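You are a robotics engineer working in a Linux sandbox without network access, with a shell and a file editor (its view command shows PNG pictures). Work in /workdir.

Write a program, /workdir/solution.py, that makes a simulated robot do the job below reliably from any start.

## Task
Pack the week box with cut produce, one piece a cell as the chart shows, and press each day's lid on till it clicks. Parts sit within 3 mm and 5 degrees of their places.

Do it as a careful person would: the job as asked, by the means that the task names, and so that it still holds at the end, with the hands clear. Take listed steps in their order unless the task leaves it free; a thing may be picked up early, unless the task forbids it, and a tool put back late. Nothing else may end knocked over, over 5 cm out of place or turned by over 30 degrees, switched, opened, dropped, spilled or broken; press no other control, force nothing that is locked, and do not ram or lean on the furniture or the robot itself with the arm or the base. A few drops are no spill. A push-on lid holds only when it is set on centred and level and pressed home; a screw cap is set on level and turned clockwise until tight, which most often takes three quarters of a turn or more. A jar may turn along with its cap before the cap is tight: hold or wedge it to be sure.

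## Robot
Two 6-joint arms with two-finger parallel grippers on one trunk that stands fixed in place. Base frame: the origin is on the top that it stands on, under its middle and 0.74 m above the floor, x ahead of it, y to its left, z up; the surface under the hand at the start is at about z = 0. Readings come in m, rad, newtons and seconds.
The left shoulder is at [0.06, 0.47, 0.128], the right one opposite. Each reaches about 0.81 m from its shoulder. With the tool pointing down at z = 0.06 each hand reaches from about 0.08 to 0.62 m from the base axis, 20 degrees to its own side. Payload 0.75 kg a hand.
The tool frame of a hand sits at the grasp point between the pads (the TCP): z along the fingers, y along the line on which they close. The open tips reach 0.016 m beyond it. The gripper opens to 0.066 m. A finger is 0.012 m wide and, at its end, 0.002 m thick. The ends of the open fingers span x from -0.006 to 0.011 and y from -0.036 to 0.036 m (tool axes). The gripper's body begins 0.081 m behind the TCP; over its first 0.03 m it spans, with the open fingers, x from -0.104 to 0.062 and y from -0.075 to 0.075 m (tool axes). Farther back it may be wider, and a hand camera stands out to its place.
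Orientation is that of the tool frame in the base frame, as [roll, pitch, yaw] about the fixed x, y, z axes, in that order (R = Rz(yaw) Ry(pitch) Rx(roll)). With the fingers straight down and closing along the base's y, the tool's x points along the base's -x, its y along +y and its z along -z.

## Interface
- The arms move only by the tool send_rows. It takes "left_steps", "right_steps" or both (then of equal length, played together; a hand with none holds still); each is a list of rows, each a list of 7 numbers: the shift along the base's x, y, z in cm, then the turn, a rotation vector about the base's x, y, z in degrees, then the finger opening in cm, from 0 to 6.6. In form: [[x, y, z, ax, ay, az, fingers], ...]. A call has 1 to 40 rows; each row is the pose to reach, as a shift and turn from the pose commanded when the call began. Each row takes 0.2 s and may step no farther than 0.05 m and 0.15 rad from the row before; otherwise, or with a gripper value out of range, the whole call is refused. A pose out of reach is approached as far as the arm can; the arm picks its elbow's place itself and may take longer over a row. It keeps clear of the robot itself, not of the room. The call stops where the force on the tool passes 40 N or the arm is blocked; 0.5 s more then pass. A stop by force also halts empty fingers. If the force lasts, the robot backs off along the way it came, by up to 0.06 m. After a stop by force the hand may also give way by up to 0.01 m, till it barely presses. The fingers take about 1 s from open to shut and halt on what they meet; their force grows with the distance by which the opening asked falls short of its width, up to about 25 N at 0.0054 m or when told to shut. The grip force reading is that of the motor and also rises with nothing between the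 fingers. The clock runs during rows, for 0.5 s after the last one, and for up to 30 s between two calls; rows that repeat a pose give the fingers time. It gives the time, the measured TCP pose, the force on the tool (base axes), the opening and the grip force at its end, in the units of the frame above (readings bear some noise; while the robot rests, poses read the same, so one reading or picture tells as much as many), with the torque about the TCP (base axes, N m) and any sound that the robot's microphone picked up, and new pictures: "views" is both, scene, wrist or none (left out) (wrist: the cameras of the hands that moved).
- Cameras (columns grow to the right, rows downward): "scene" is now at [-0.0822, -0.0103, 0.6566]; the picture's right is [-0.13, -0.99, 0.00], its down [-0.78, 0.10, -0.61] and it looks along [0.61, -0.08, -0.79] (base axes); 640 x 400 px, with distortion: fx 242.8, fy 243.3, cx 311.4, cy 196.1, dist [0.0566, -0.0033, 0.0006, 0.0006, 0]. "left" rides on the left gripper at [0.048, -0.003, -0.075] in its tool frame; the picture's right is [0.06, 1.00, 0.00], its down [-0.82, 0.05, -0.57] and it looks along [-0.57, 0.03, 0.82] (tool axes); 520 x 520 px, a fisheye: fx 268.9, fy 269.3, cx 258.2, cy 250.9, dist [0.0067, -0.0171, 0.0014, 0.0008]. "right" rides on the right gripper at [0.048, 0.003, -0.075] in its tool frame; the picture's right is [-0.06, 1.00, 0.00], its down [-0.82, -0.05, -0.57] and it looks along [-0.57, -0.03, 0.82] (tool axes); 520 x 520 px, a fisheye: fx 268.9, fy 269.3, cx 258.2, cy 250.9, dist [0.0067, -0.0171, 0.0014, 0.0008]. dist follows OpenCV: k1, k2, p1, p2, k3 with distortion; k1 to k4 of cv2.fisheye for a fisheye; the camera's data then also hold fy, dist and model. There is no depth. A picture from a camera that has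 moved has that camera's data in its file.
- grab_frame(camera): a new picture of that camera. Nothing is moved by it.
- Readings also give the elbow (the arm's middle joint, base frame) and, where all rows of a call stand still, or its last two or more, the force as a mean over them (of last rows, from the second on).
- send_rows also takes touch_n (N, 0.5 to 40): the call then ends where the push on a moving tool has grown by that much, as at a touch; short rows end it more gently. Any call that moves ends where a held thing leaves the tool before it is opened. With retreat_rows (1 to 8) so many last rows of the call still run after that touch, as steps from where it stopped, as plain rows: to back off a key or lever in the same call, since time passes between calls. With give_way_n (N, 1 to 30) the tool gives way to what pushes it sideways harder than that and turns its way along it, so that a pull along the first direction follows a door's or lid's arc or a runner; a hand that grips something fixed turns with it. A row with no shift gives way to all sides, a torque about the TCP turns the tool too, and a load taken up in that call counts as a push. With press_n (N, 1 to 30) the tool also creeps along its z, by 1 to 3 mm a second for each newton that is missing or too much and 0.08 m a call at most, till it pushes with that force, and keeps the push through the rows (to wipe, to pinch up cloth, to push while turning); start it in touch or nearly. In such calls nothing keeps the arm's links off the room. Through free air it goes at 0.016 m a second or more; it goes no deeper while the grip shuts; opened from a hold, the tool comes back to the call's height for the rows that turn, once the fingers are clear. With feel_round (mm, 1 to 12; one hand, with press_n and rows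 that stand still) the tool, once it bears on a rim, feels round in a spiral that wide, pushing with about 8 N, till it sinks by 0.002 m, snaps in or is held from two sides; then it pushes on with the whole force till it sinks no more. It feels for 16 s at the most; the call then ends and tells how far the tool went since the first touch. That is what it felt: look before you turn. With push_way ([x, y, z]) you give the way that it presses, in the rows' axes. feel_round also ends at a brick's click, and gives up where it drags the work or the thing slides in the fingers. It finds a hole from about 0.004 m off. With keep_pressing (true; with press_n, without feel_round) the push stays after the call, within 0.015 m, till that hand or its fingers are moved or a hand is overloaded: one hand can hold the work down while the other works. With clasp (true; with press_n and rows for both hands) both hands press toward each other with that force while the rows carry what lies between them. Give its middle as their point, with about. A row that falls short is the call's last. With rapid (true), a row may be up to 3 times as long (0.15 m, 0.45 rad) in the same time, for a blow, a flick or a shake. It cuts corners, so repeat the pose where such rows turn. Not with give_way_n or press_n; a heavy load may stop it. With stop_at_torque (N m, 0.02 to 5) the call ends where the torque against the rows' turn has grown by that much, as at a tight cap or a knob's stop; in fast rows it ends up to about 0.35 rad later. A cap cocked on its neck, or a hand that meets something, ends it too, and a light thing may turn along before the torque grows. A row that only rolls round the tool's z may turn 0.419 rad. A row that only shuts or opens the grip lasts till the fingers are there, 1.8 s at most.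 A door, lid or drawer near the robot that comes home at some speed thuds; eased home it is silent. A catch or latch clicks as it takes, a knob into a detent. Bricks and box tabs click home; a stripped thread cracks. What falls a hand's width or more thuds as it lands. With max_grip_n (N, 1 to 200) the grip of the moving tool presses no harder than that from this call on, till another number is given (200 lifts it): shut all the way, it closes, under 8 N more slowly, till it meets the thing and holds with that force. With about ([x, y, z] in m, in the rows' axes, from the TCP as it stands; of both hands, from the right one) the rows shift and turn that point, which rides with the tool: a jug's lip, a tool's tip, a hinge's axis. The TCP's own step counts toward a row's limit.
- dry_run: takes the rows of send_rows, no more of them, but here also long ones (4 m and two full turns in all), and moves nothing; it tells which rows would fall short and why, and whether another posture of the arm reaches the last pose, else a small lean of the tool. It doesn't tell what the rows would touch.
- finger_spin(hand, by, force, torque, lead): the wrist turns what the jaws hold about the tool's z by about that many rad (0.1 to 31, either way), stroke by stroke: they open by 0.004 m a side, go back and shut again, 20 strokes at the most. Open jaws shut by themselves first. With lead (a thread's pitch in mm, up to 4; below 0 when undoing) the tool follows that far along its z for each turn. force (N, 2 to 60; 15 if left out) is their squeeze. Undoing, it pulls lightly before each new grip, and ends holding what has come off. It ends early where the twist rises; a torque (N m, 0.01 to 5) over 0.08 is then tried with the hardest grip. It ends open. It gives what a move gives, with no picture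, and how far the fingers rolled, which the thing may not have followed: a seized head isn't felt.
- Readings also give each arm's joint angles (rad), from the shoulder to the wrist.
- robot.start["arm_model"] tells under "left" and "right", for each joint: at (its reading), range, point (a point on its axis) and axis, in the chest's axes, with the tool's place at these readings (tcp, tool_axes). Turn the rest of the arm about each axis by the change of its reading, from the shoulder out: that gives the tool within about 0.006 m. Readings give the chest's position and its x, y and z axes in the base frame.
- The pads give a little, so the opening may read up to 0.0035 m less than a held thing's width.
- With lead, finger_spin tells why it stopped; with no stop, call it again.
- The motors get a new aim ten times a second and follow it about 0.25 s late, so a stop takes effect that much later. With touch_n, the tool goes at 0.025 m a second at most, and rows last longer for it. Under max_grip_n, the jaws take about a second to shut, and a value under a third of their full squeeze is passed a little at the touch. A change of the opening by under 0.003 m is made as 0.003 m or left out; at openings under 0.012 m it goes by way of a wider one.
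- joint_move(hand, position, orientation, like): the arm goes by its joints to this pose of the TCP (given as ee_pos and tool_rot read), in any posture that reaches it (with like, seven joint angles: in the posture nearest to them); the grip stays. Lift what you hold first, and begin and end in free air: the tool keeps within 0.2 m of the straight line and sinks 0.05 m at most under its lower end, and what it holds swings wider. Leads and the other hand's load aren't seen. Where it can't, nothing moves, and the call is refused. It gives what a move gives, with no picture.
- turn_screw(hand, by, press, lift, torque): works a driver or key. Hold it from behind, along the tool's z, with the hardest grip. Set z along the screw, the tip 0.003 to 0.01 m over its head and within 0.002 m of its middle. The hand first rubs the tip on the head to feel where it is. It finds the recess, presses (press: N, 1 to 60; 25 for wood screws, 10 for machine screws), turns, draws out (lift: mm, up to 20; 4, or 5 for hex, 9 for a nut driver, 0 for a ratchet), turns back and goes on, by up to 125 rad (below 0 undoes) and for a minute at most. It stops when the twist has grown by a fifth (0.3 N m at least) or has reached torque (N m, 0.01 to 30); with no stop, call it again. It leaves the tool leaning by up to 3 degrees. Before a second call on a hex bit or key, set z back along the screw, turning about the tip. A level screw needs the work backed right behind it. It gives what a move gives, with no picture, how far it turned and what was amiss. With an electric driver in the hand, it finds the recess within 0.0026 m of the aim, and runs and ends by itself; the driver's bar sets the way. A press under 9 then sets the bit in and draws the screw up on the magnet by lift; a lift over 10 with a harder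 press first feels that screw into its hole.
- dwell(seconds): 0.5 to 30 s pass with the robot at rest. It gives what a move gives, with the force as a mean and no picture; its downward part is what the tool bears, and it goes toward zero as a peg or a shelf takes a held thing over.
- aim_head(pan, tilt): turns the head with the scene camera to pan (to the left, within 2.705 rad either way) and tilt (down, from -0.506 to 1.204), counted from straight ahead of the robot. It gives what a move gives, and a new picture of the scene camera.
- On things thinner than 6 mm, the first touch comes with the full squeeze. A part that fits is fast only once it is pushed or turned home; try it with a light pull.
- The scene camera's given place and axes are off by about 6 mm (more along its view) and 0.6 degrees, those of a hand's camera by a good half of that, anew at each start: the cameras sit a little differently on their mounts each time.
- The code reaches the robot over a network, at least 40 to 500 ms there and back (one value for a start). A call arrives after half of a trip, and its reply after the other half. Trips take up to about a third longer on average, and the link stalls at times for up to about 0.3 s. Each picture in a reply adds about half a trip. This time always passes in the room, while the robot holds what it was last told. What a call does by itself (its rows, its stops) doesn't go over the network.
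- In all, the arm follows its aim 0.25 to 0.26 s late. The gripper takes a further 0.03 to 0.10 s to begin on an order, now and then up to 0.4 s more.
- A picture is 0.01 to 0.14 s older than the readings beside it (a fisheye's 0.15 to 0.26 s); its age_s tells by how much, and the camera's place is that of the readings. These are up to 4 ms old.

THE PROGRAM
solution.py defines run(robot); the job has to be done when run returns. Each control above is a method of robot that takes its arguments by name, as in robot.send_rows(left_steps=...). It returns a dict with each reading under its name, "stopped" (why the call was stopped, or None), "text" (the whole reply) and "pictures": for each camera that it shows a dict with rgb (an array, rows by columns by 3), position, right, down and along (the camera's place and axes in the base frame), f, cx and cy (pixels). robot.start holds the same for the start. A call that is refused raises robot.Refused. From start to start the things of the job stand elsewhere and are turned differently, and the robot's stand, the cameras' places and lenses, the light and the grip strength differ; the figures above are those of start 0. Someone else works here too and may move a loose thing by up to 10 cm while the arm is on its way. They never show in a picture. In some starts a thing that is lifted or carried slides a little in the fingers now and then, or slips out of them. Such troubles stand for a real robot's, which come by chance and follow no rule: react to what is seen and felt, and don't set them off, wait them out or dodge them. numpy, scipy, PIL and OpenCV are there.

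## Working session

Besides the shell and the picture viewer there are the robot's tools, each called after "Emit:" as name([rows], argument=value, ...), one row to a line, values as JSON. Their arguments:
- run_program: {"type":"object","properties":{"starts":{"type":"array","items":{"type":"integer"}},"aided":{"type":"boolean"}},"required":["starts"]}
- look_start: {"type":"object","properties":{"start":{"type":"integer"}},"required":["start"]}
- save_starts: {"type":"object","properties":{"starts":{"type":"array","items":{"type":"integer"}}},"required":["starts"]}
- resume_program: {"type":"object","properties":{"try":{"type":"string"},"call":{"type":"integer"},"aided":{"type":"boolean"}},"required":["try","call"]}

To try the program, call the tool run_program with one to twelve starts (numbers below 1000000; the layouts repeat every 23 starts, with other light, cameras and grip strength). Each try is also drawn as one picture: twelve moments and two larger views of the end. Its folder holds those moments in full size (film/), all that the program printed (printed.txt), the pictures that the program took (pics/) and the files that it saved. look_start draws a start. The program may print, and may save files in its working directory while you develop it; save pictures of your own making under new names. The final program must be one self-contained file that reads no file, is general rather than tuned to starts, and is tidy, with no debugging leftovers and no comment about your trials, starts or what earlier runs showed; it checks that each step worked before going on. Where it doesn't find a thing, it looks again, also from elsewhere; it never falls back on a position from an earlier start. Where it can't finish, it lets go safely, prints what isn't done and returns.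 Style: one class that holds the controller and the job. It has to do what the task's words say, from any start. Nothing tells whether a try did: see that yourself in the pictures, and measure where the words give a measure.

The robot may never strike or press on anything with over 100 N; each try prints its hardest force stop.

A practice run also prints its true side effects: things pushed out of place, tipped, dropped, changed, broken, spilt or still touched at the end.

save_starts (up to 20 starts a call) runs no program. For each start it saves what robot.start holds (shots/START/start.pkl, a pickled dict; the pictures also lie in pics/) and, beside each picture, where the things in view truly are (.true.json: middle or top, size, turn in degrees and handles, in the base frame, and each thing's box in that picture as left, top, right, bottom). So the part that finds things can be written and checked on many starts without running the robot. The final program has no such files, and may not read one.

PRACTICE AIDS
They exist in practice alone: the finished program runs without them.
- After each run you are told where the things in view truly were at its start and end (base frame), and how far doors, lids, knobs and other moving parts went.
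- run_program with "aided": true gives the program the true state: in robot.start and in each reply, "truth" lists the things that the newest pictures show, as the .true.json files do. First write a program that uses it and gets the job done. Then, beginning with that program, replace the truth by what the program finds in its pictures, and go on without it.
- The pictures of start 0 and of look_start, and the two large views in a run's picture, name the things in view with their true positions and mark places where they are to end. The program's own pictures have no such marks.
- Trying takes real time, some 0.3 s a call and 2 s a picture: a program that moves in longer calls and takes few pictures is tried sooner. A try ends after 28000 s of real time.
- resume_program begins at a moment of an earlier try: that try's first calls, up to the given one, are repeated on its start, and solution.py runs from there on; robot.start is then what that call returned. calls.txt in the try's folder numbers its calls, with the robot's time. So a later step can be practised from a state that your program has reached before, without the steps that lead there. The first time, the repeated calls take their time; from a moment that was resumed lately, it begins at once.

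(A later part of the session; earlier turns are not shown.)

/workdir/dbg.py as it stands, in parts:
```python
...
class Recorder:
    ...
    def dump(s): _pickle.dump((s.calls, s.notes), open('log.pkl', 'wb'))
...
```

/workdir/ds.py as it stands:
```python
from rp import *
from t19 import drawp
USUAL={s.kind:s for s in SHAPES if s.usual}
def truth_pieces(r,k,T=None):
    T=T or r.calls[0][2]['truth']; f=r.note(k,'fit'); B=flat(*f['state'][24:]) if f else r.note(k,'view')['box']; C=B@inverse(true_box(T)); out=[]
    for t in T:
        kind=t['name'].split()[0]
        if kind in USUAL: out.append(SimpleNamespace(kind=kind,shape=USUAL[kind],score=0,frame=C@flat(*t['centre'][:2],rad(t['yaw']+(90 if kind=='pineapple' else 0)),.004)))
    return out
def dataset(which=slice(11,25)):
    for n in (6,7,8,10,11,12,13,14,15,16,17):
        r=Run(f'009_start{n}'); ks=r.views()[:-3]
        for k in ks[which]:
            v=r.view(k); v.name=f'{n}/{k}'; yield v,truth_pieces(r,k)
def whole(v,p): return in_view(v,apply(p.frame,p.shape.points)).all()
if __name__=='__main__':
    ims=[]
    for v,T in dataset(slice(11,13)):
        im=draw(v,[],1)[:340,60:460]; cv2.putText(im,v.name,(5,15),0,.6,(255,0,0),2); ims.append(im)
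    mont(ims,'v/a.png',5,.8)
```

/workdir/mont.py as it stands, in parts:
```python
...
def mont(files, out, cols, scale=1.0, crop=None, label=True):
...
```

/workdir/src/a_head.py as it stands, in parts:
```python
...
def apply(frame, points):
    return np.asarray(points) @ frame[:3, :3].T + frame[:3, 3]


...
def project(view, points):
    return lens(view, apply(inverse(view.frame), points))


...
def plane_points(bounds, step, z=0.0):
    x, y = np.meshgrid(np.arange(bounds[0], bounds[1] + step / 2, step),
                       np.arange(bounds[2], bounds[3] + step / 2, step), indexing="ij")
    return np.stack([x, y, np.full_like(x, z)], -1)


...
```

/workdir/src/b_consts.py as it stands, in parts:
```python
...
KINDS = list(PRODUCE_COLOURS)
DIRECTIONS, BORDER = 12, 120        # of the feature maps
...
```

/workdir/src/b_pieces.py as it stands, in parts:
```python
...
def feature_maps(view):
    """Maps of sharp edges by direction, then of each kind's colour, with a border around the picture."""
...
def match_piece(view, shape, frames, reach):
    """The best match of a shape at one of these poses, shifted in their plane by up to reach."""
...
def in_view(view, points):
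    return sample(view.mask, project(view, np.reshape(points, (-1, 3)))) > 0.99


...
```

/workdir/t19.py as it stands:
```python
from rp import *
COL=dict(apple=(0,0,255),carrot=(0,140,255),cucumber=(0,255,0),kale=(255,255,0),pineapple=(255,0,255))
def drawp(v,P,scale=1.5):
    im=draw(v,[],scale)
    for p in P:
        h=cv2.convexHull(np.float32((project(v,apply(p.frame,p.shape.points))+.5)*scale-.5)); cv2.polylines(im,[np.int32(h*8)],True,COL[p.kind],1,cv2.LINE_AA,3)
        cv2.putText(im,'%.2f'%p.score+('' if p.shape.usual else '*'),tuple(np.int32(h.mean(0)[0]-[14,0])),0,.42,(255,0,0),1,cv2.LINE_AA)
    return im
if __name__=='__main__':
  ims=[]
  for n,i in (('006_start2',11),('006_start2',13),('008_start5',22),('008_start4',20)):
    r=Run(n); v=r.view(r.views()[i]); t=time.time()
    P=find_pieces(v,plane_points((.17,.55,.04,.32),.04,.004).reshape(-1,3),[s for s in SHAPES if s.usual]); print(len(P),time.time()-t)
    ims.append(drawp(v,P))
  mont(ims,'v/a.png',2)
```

View /workdir/v/a.png

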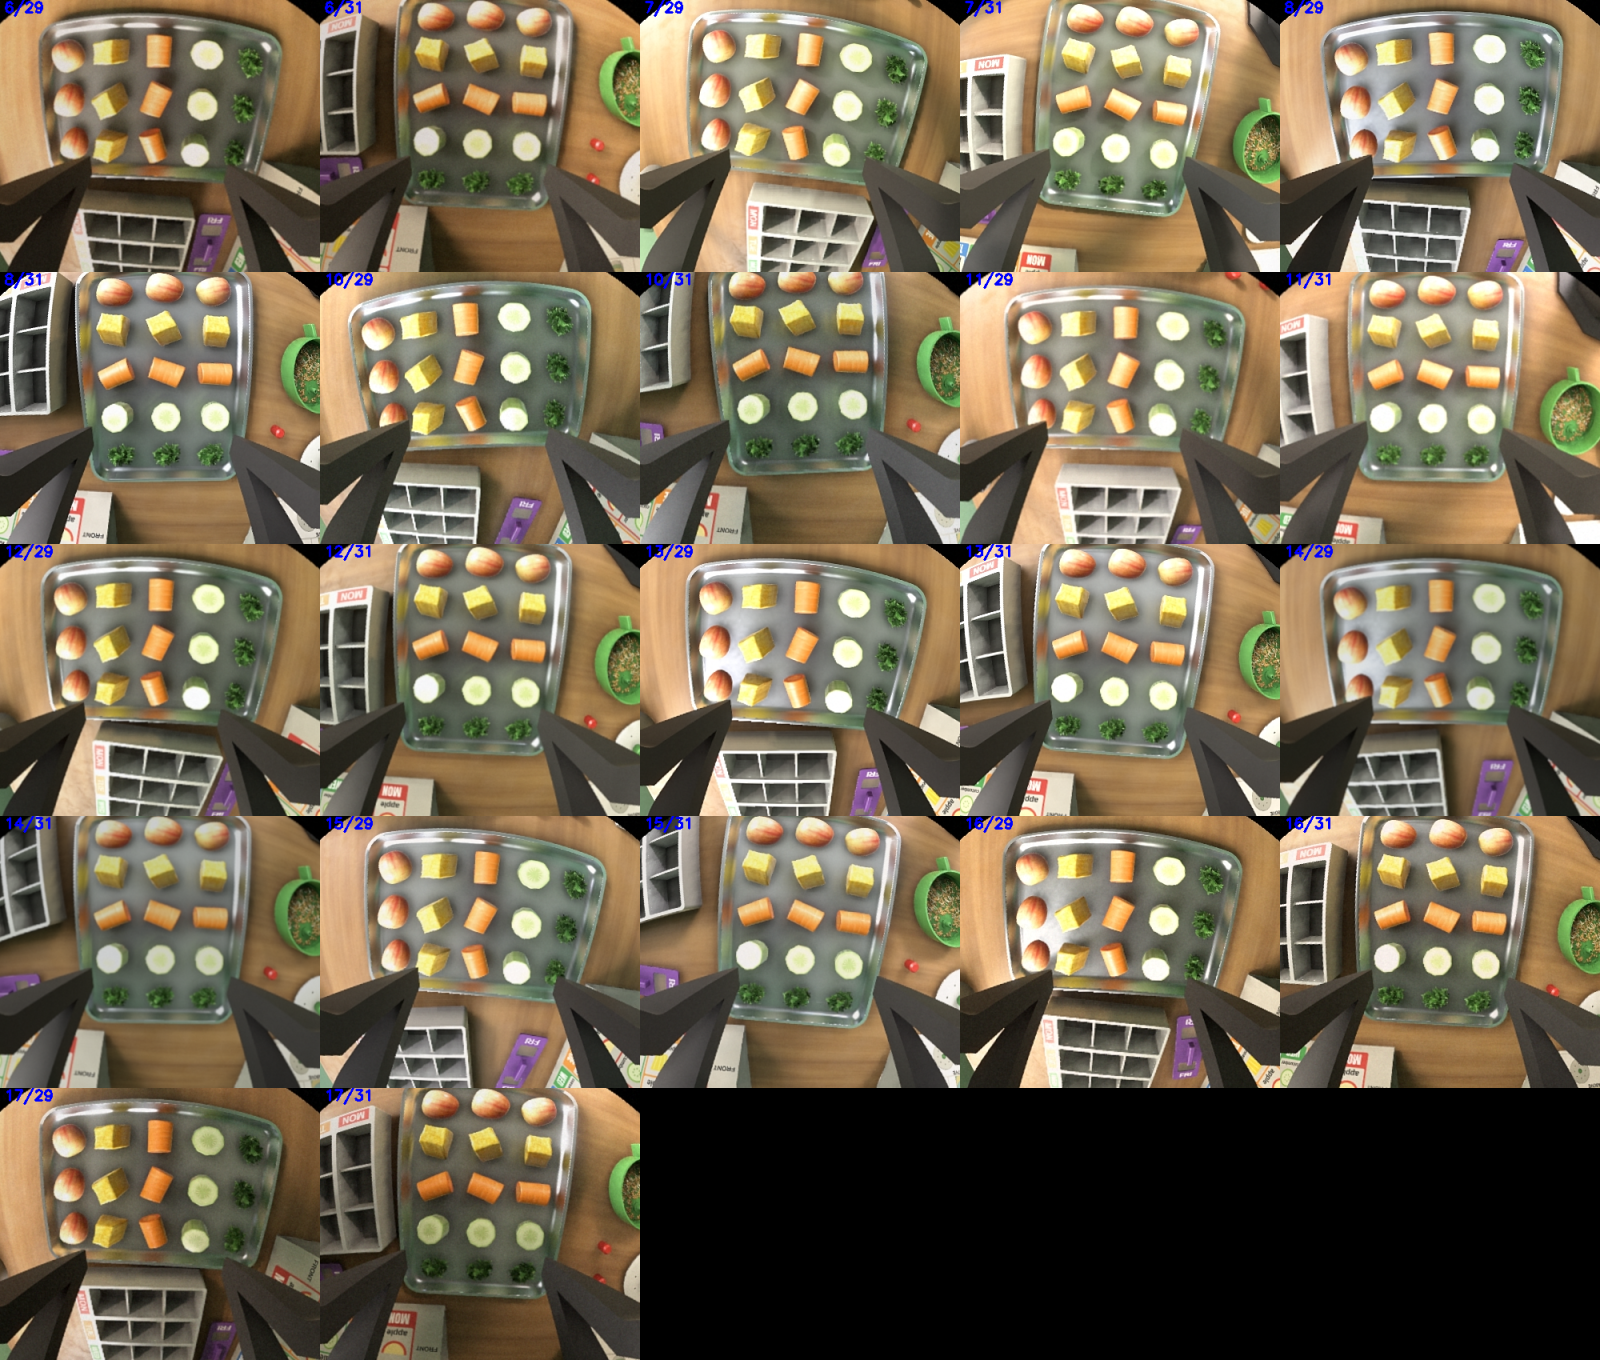

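```bash
cd /workdir && cat > t20.py <<'EOF'
from ds import *
import copy
inst={k:[] for k in KINDS}; cols={k:[] for k in KINDS+['tray','wood']}
for v,T in dataset():
    F=feature_maps(v); occupied=np.zeros((520,520),np.uint8)
    for p in T:
        q=match_piece(v,p.shape,[p.frame],.004); h=np.int32(cv2.convexHull(np.float32(project(v,apply(q.frame,p.shape.points))))); cv2.fillConvexPoly(occupied,h,1)
        c=project(v,p.frame[:3,3]+[0,0,.02]); d=p.frame[:3,3]+[0,0,.02]-v.frame[:3,3]
        if not whole(v,p) or -d[2]/np.linalg.norm(d)<.85: continue
        m=np.zeros((520,520),np.uint8); cv2.fillConvexPoly(m,h,1); m=cv2.erode(m,np.ones((5,5))); px=v.rgb[m>0]; cols[p.kind].append(px[np.random.choice(len(px),60)])
        if np.linalg.norm(d)<.19 and len(inst[p.kind])<70:
            w=SimpleNamespace(frame=v.frame,dist=v.dist,focal=v.focal,fisheye=True); x0,y0=np.int32(c)-100; w.centre=v.centre-[x0,y0]-BORDER
            w.features=F[:,y0+BORDER:y0+BORDER+200,x0+BORDER:x0+BORDER+200].astype(np.float16); inst[p.kind].append((w,p.frame))
    c=np.mean([p.frame[:3,3] for p in T],0); occupied=cv2.dilate(occupied,np.ones((7,7)))
    for key,P in (('tray',c+plane_points((-.16,.16,-.1,.1),.012,0).reshape(-1,3)),('wood',c+np.vstack([plane_points((-.26,-.2,-.1,.15),.012,0).reshape(-1,3),plane_points((-.2,.2,.15,.17),.012,0).reshape(-1,3)]))):
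        px=project(v,P)[in_view(v,P)].astype(int); px=px[occupied[px[:,1],px[:,0]]==0]; cols[key].append(v.rgb[px[:,1],px[:,0]])
cols={k:np.vstack(c) for k,c in cols.items()}
pickle.dump((inst,cols),open('/tmp/inst.pkl','wb'))
print({k:len(x) for k,x in inst.items()})
ims=[]
for row in (0,1):
  for k,c in cols.items():
    hsv=cv2.cvtColor(np.float32(c)[None]/255,cv2.COLOR_RGB2HSV)[0]; im=np.full((300,440,3),255,np.uint8); H=(hsv[:,0]+40)%360
    for u in range(0,220,20): im[:,u*2]=200; cv2.putText(im,str(u-40),(u*2,298),0,.35,(0,0,0))
    for u in range(0,10,2): im[u*30]=200
    hist=np.histogram2d(299-hsv[:,1+row]*299,H*2,[75,110],[[0,300],[0,440]])[0]; hist=cv2.resize(np.log1p(hist)/np.log1p(hist.max()),(440,300),interpolation=0)
    im=(im*(1-hist[...,None])).astype(np.uint8); cv2.putText(im,k+(' val' if row else ' sat'),(300,20),0,.5,(0,0,255)); ims.append(im)
  ims.append(im*0)
mont(ims,'v/a.png',4,.9)
EOF
time python3 t20.py
```

```text
{'apple': 56, 'carrot': 44, 'cucumber': 37, 'kale': 28, 'pineapple': 59}
real	0m38.901s
user	0m34.863s
sys	0m4.301s
```

View /workdir/v/a.png

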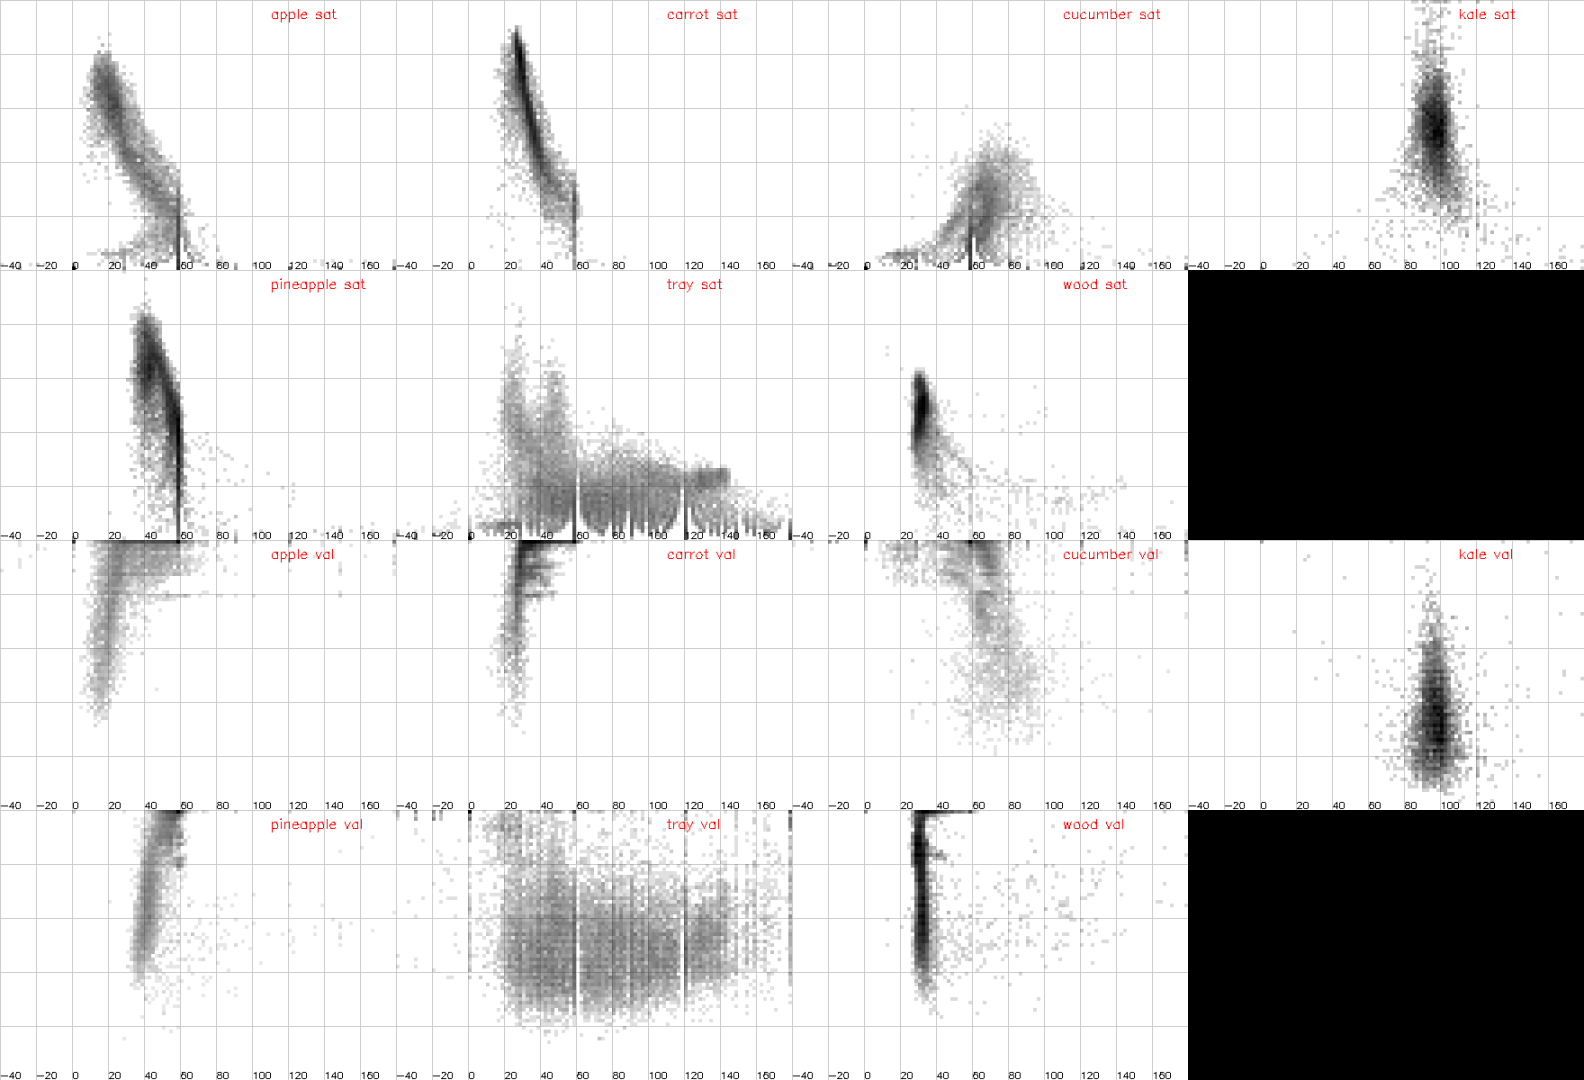

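```bash
cd /workdir && ls && wc -l src/*.py && cat src/a_head.py
```

```text
base_explore.py
build.py
cam.py
dbg.py
ds.py
e1.py
e2.py
e3.py
e4.py
fit0.py
kin.py
mont.py
pics
res1.pkl
rp.py
runs
shots
solution.py
src
start0
t1.py
t10.py
t11.py
t12.py
t13.py
t14.py
t15.py
t16.py
t17.py
t18.py
t19.py
t2.py
t20.py
t3.py
t4.py
t5.py
t6.py
t7.py
t8.py
t9.py
v
  381 src/a_head.py
   15 src/b_consts.py
  148 src/b_pieces.py
  201 src/c_robot.py
   53 src/d_box.py
  798 total
"""Packs the week box as its chart shows and presses each day's lid on.

The arms' readings are some millimetres and degrees off, so the program calibrates both arms and
hand cameras against the box, and goes on doing so with each picture. Every thing is looked at from
nearby just before it is taken. Neither arm spans both the whole tray and the whole box: where no
one hand can do a transfer, the piece is set down on a free spot of the tray for the other hand.

Units are m and rad. A pose is a 4 x 4 matrix in the base frame. A hand's pose is that of the point
between its fingertips, with the tool's axes.
"""
from types import SimpleNamespace

import cv2
import numpy as np
from scipy.linalg import block_diag
from scipy.optimize import linear_sum_assignment
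from scipy.spatial.transform import Rotation

rad = np.radians

# The robot.
HANDS = ("left", "right")
JOINTS = [0, 1, 3, 4, 5, 6]                         # the six of the seven readings that move
FINGERTIP = np.array([0.003, 0.0, 0.016])           # in the tool frame
FULL_OPENING = 0.066
SERVO_BIAS = rad([0.1, -0.4, 0.35, -0.15, -1.1, 0.4])       # command less reading, before learning
SERVO_SLACK = rad([0.1, 0.65, 0.45, 0.15, 0.15, 0.15])      # half the band in which a joint sticks
SHOULDER_SAG = rad(-2.6)                            # per m of reach
ARM_DOUBT = np.r_[rad([2, 1.5, 1.5, 4, 3, 3]), rad([0.35] * 3), 0.003, 0.003, 0.005]
ARM_DRIFT = np.r_[rad([0.02, 0.03, 0.03, 0.04, 0.05, 0.04]), np.zeros(6)]
PICTURE_DOUBT = np.r_[rad([0.1] * 3), [0.0004] * 3]

# The box. Its frame lies under the middle of the cells, x to the back and y towards Monday.
DAYS = ("Monday", "Tuesday", "Wednesday", "Thursday", "Friday")
DAY_HUES = (0, 28, 125, 212, 278)                   # degrees: labels, lids and chart columns
ROWS = ("front", "middle", "back")
DAY_PITCH, ROW_PITCH, CELL_HALF = 0.066, 0.061, 0.029
BOX_OUTLINE = (-0.1167, 0.0947, -0.1658, 0.1658)
BOX_LABEL = (-0.1142, -0.0967, -0.0251, 0.0251)
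BOX_TOP, DIVIDER_TOP, CELL_FLOOR = 0.060, 0.053, 0.003
BOX_DOUBT, BOX_DRIFT = np.array([0.02, 0.02, 0.06]), np.array([0.0002, 0.0002, 0.001])

# A lid. Its frame lies under the middle of its plug, x along it.
LID_OUTLINE = (-0.093, 0.093, -0.0315, 0.0315)
LID_WINDOW = (0.035, 0.065, -0.021, 0.021)
LID_PLUG, LID_PLATE, LID_HANDLE = 0.006, 0.009, 0.028
HANDLE_WIDTH = 0.012


class GiveUp(Exception):
    """A step can't be done."""


# ---------------------------------------------------------------- geometry

def pose(rotation=np.eye(3), position=(0, 0, 0)):
    result = np.eye(4)
    result[:3, :3], result[:3, 3] = rotation, position
    return result


def turn(vector):
    return cv2.Rodrigues(np.array(vector, float))[0]


def twist(six):
    """The pose with this rotation vector and shift."""
    return pose(turn(six[:3]), six[3:6])


def flat(x, y, yaw, z=0.0):
    return pose(turn([0, 0, yaw]), [x, y, z])


def shifted(frame, x=0.0, y=0.0, z=0.0):
    return pose(frame[:3, :3], frame[:3, 3] + [x, y, z])


def apply(frame, points):
    return np.asarray(points) @ frame[:3, :3].T + frame[:3, 3]


def inverse(frame):
    return pose(frame[:3, :3].T, -frame[:3, :3].T @ frame[:3, 3])


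def difference(a, b):
    """The turn and shift, in base axes, that take pose b to pose a."""
    return np.r_[Rotation.from_matrix(a[:3, :3] @ b[:3, :3].T).as_rotvec(), a[:3, 3] - b[:3, 3]]


def yaw_of(frame):
    return np.arctan2(frame[1, 0], frame[0, 0])


def wrap(angle, period=2 * np.pi):
    return (angle + period / 2) % period - period / 2


def orthonormal(columns):
    u, _, vt = np.linalg.svd(np.array(columns, float).T)
    return u @ vt


def updated(state, doubt, own, values, covariance):
    """A state and its covariance, given the new values and covariance of a part of it."""
    prior = doubt[np.ix_(own, own)]
    gain = doubt[:, own] @ np.linalg.inv(prior)
    return state + gain @ (values - state[own]), doubt - gain @ (prior - covariance) @ gain.T


def hand_pose(position, heading, tilt=0.0):
    """Fingers down, closing across the heading, their tips leaning towards it by tilt."""
    return pose(turn([0, 0, heading]) @ turn([0, -tilt, 0]) @ np.diag([-1.0, 1.0, -1.0]), position)


def forward(arm, angles):
    """The hand's pose at these joint angles, and its Jacobian."""
    frame, axes, points = np.eye(4), [], []
    for axis, point, angle in zip(arm.axes, arm.points, angles - arm.zero):
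        axes.append(frame[:3, :3] @ axis)
        points.append(apply(frame, point))
        rotation = turn(axis * angle)
        frame = frame @ pose(rotation, point - rotation @ point)
    frame = frame @ arm.home
    return frame, np.hstack([axes, np.cross(axes, frame[:3, 3] - np.array(points))]).T


def backward(arm, goal, seed):
    """The joint angles near seed that give this pose, or None."""
    angles = np.array(seed, float)
    for _ in range(40):
        frame, jacobian = forward(arm, angles)
        error = difference(goal, frame)
        if np.abs(error).max() < 1e-5:
            return angles
        step = np.linalg.solve(jacobian.T @ jacobian + 1e-6 * np.eye(6), jacobian.T @ error)
        angles += step / max(1.0, np.abs(step).max() / 0.4)
    return None


# ---------------------------------------------------------------- pictures

def make_view(picture, frame=None):
    """A picture with its lens, its camera's pose and a mask of the pixels that show the room."""
    if frame is None:
        frame = pose(orthonormal([picture[k] for k in ("right", "down", "along")]), picture["position"])
    view = SimpleNamespace(
        rgb=np.ascontiguousarray(picture["rgb"]), frame=frame, dist=np.array(picture["dist"]),
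        focal=np.array([picture["f"], picture["fy"]]), centre=np.array([picture["cx"], picture["cy"]]),
        fisheye=picture["model"] == "fisheye")
    view.log = cv2.GaussianBlur(np.log(view.rgb.astype(np.float32) + 40), (0, 0), 0.7)
    view.mask = np.zeros(view.rgb.shape[:2], np.float32)
    view.mask[3:-3, 3:-3] = 1
    if view.fisheye:
        rows, columns = np.indices(view.mask.shape)
        view.mask *= np.hypot(columns - view.centre[0], rows - view.centre[1]) < view.focal[0]
    view.lens_mask = view.mask.copy()
    return view


def lens(view, points):
    """The pixels of points given in the camera's frame."""
    k = view.dist
    if view.fisheye:
        radius = np.hypot(points[..., 0], points[..., 1]) + 1e-12
        angle = np.minimum(np.arctan2(radius, points[..., 2]), 1.6)
        a2 = angle * angle
        bent = angle * (1 + a2 * (k[0] + a2 * (k[1] + a2 * (k[2] + a2 * k[3]))))
        return points[..., :2] * (bent / radius)[..., None] * view.focal + view.centre
    x, y = (np.clip(points[..., i] / np.maximum(points[..., 2], 1e-3), -2, 2) for i in (0, 1))
    r2 = x * x + y * y
    gain = 1 + r2 * (k[0] + r2 * (k[1] + r2 * k[4]))
    bent = np.stack([x * gain + 2 * k[2] * x * y + k[3] * (r2 + 2 * x * x),
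                     y * gain + k[2] * (r2 + 2 * y * y) + 2 * k[3] * x * y], -1)
    return bent * view.focal + view.centre


def project(view, points):
    return lens(view, apply(inverse(view.frame), points))


def sample(image, pixels):
    """The image's values at an array of pixels; zero outside it."""
    grid = pixels.astype(np.float32).reshape(len(pixels), -1, 2)
    return cv2.remap(image, grid, None, cv2.INTER_LINEAR).reshape(pixels.shape[:-1] + image.shape[2:])


def plane_points(bounds, step, z=0.0):
    x, y = np.meshgrid(np.arange(bounds[0], bounds[1] + step / 2, step),
                       np.arange(bounds[2], bounds[3] + step / 2, step), indexing="ij")
    return np.stack([x, y, np.full_like(x, z)], -1)


def hide(view, points):
    """Masks what lies behind the hull of these points, given in the camera's frame."""
    hull = cv2.convexHull(np.int32(lens(view, points).reshape(-1, 2)))
    cv2.fillConvexPoly(view.mask, hull, 0)
    cv2.polylines(view.mask, [hull], True, 0, 5)


def hue_and_saturation(rgb):
    hsv = cv2.cvtColor(np.float32(rgb).reshape(len(rgb), -1, 3) / 255, cv2.COLOR_RGB2HSV).reshape(rgb.shape)
    return hsv[..., 0], hsv[..., 1]


def day_colours(rgb):
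    """How much each pixel looks like each day's colour, from 0 to 1."""
    hue, saturation = hue_and_saturation(rgb)
    return [np.exp(-0.5 * (wrap(hue - own, 360) / width) ** 2) * np.clip((saturation - 0.1) / 0.3, 0, 1)
            for own, width in zip(DAY_HUES, (12, 12, 25, 20, 25))]


def scan(view, images, templates, bounds, step, frames, reach):
    """Slides templates, drawn over bounds, along the xy plane of each frame by up to reach.

    Gives the best score and the pose at which it was met."""
    area = np.array(bounds) + np.array([-1, 1, -1, 1]) * np.ceil(np.repeat(reach, 2) / step) * step
    points, best = plane_points(area, step), (-np.inf, None)
    images = [np.float32(image * view.mask) for image in images]
    for frame in frames:
        pixels = project(view, apply(frame, points))
        scores = sum(cv2.matchTemplate(sample(image, pixels), np.float32(template), cv2.TM_CCORR)
                     for image, template in zip(images, templates))
        if scores.max() > best[0]:
            i, j = np.unravel_index(scores.argmax(), scores.shape)
            best = scores.max(), frame @ flat(area[0] - bounds[0] + i * step, area[2] - bounds[2] + j * step, 0)
    return best


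def inside(points, bounds, margin=0.0):
    return ((points[..., 0] > bounds[0] - margin) & (points[..., 0] < bounds[1] + margin)
            & (points[..., 1] > bounds[2] - margin) & (points[..., 1] < bounds[3] + margin))


def balanced(plus, minus):
    """A template that gives the mean over one region less that over another."""
    return plus / plus.sum() - minus / minus.sum()


# ---------------------------------------------------------------- edge models
# An edge model is an array [point, (place, direction along the edge, towards its darker side), xyz].

def edge(start, end, darker, step=0.004):
    start, end = np.array(start, float), np.array(end, float)
    length = np.linalg.norm(end - start)
    return np.array([[place, (end - start) / length, darker]
                     for place in np.linspace(start, end, max(2, int(length / step) + 1))])


def rectangle(bounds, z, outward, corner, y=0.0, step=0.004):
    x0, x1, y0, y1 = np.array(bounds) + [0, 0, y, y]
    return np.concatenate([
        edge((x0, y0 + corner, z), (x0, y1 - corner, z), (-outward, 0, 0), step),
        edge((x1, y0 + corner, z), (x1, y1 - corner, z), (outward, 0, 0), step),
        edge((x0 + corner, y0, z), (x1 - corner, y0, z), (0, -outward, 0), step),
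        edge((x0 + corner, y1, z), (x1 - corner, y1, z), (0, outward, 0), step)])


def day_y(day):
    return (2 - day) * DAY_PITCH


def box_edges(open_days):
    parts = [rectangle(BOX_OUTLINE, BOX_TOP, 1, 0.006)]
    parts += [rectangle(BOX_LABEL, BOX_TOP, -1, 0.002, day_y(day), 0.003) for day in range(len(DAYS))]
    for y in map(day_y, open_days):
        parts.append(rectangle((-0.09, 0.09, -CELL_HALF, CELL_HALF), BOX_TOP, -1, 0.005, y))
        for middle in (-ROW_PITCH / 2, ROW_PITCH / 2):
            for side in (-1, 1):
                x = middle + side * 0.00155
                parts.append(edge((x, y - 0.02, DIVIDER_TOP), (x, y + 0.02, DIVIDER_TOP), (side, 0, 0)))
    return np.concatenate(parts)


def lid_edges():
    window = rectangle(LID_WINDOW, LID_PLATE, 1, 0.004, step=0.003)
    return np.concatenate([rectangle(LID_OUTLINE, LID_PLATE, 1, 0.006, step=0.003), window, window * [-1, 1, 1]])


def finger_lines(opening, side, z):
    """A finger's two outlines in the hand's camera, at z behind its tip, in the hand's frame."""
    z = np.asarray(z, float)
    return (np.stack([-0.0041 - 0.367 * z, side * (opening / 2 - 0.0001 + 0.103 * z), -z], -1),
            np.stack([0.0057 + 0.198 * z, side * (opening / 2 + 0.002 + 0.44 * z), -z], -1))


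def finger_edges(opening):
    parts = []
    for side in (-1, 1):
        far, near = finger_lines(opening, side, [0.004, 0.041, 0.056])
        tip = side * opening / 2
        parts += [edge(far[0], far[2], (1, 0, 0), 0.0025), edge(near[0], near[1], (-1, 0, 0), 0.0025),
                  edge((-0.0025, tip, 0.0002), (0.0035, tip, 0.0002), (0, 0, -1), 0.0008)]
    return np.concatenate(parts)


def seek_edges(view, image, mask, model, frame, span):
    """Seeks a model's edges across their expected places; frame is the model's pose in the camera.

    In a grey image an edge must darken the model's way, in a colour image it may be any change.
    Gives, per point, the offset in pixels, the edge's strength, whether it is in view, and how the
    offset changes with a twist of the model in its own frame."""
    places = model[:, 0]
    pixels = lens(view, apply(frame, places))
    slopes = np.stack([lens(view, apply(frame, places + 1e-5 * axis)) - pixels for axis in np.eye(3)], -1) / 1e-5
    along, darker = (np.einsum("nij,nj->ni", slopes, model[:, k]) for k in (1, 2))
    across = np.stack([along[:, 1], -along[:, 0]], 1) / (np.linalg.norm(along, axis=1, keepdims=True) + 1e-9)
    across *= np.where((across * darker).sum(1) < 0, -1, 1)[:, None]
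    steps = np.arange(-np.ceil(2.5 * span) - 1, np.ceil(2.5 * span) + 1.1, 0.5)
    line = pixels[:, None] + steps[None, :, None] * across[:, None]
    profile = sample(image, line)
    change = profile[:, :-2] - profile[:, 2:]
    if change.ndim == 3:
        change = np.sqrt((change ** 2).mean(2))
    steps, shown = steps[2:-2], sample(mask, line)[:, 2:-2] > 0.99
    before, here, after = change[:, :-2], change[:, 1:-1], change[:, 2:]
    peak = (here >= before) & (here > after) & shown
    best = np.argmax(peak * np.minimum(here, 0.2) * np.exp(-0.5 * (steps / span) ** 2), axis=1)
    a, b, c, found = (array[np.arange(len(best)), best] for array in (before, here, after, peak))
    offsets = steps[best] + 0.5 * np.clip(0.5 * (a - c) / np.minimum(a - 2 * b + c, -1e-6), -1, 1)
    in_view = shown[:, len(steps) // 2]
    gradient = np.einsum("ni,nij->nj", across, slopes)
    return (offsets, found * in_view * np.clip((b - 0.015) / 0.06, 0, 1), in_view,
            np.hstack([np.cross(places, gradient), gradient]))


def align(view, parts, place, mean, covariance, spans, guess=None):
    """Fits parameters, with this prior, so that the parts' edges lie on those of the picture.

    parts are (image, mask, edge model); place(parameters) gives their poses in the camera. Bright
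    things bloom, so each part's edges may also lie off by a common amount. Gives the parameters,
    their covariance, and for each part how many points lie on an edge and how many are in view."""
    count, blooms = len(mean), np.eye(len(parts))
    values = np.r_[mean if guess is None else guess, np.zeros(len(parts))]
    mean, prior = np.r_[mean, np.zeros(len(parts))], block_diag(np.linalg.inv(covariance), blooms / 0.5 ** 2)
    for span in spans:
        frames = place(values[:count])
        nudged = [place(values[:count] + 1e-6 * unit) for unit in np.eye(count)]
        found = []
        for k, (part, frame) in enumerate(zip(parts, frames)):
            offsets, strength, in_view, slopes = seek_edges(view, *part, frame, span)
            changes = np.array([inverse(frame) @ other[k] for other in nudged])
            chain = changes[:, [2, 0, 1, 0, 1, 2], [1, 2, 0, 3, 3, 3]].T / 1e-6
            owner = np.full(len(offsets), k)
            found.append((offsets - values[count + k], strength, in_view, np.hstack([slopes @ chain, blooms[owner]]), owner))
        offsets, strength, in_view, jacobian, owner = map(np.concatenate, zip(*found))
        step = np.zeros(len(values))
        for softness in (0.9, 0.8, 0.7, 0.6, 0.5, 0.5):
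            weights = strength / (1 + ((offsets - jacobian @ step) / (span * softness)) ** 2) ** 2
            weights = weights / max(1.0, span / 2) ** 2
            information = jacobian.T @ (jacobian * weights[:, None]) + prior
            step = np.linalg.solve(information, jacobian.T @ (weights * offsets) - prior @ (values - mean))
        values += step
    on_edge = strength * (np.abs(offsets - jacobian @ step) < 1.2)
    support = [(on_edge[owner == k].sum(), in_view[owner == k].sum()) for k in range(len(parts))]
    return values[:count], np.linalg.inv(information)[:count, :count], support


def agreement(view, part, frame):
    """How well a part at this pose in the camera explains the picture's edges."""
    offsets, strength, in_view, _ = seek_edges(view, *part, frame, 2)
    return (strength * (np.abs(offsets) < 2)).sum() - 0.3 * in_view.sum()


def scan_for_box(view, around, reach, yaws):
    """The box's rough pose, by its white top, darker cells and coloured labels."""
    step = 0.003
    bounds = np.array(BOX_OUTLINE) + [-0.009, 0.009, -0.009, 0.009]
    points = plane_points(bounds, step)
    columns = [inside(points - [0, day_y(day), 0], (-0.09, 0.09, -CELL_HALF, CELL_HALF)) for day in range(len(DAYS))]
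    labels = [inside(points - [0, day_y(day), 0], BOX_LABEL) for day in range(len(DAYS))]
    top = inside(points, BOX_OUTLINE) & ~np.any(columns + labels, axis=0)
    beside = (cv2.dilate(np.uint8(top), np.ones((5, 5))) > 0) & ~top
    white = view.log.min(2)
    contrast = np.clip((white - cv2.GaussianBlur(white, (0, 0), 8)) / 0.15, -1, 1)
    templates = [balanced(top, beside)] + [0.15 * balanced(label, top) for label in labels]
    frames = [around @ flat(0, 0, yaw, BOX_TOP) for yaw in yaws]
    score, frame = scan(view, [contrast] + day_colours(view.rgb), templates, bounds, step, frames, reach)
    return score, shifted(frame, z=-BOX_TOP)
```

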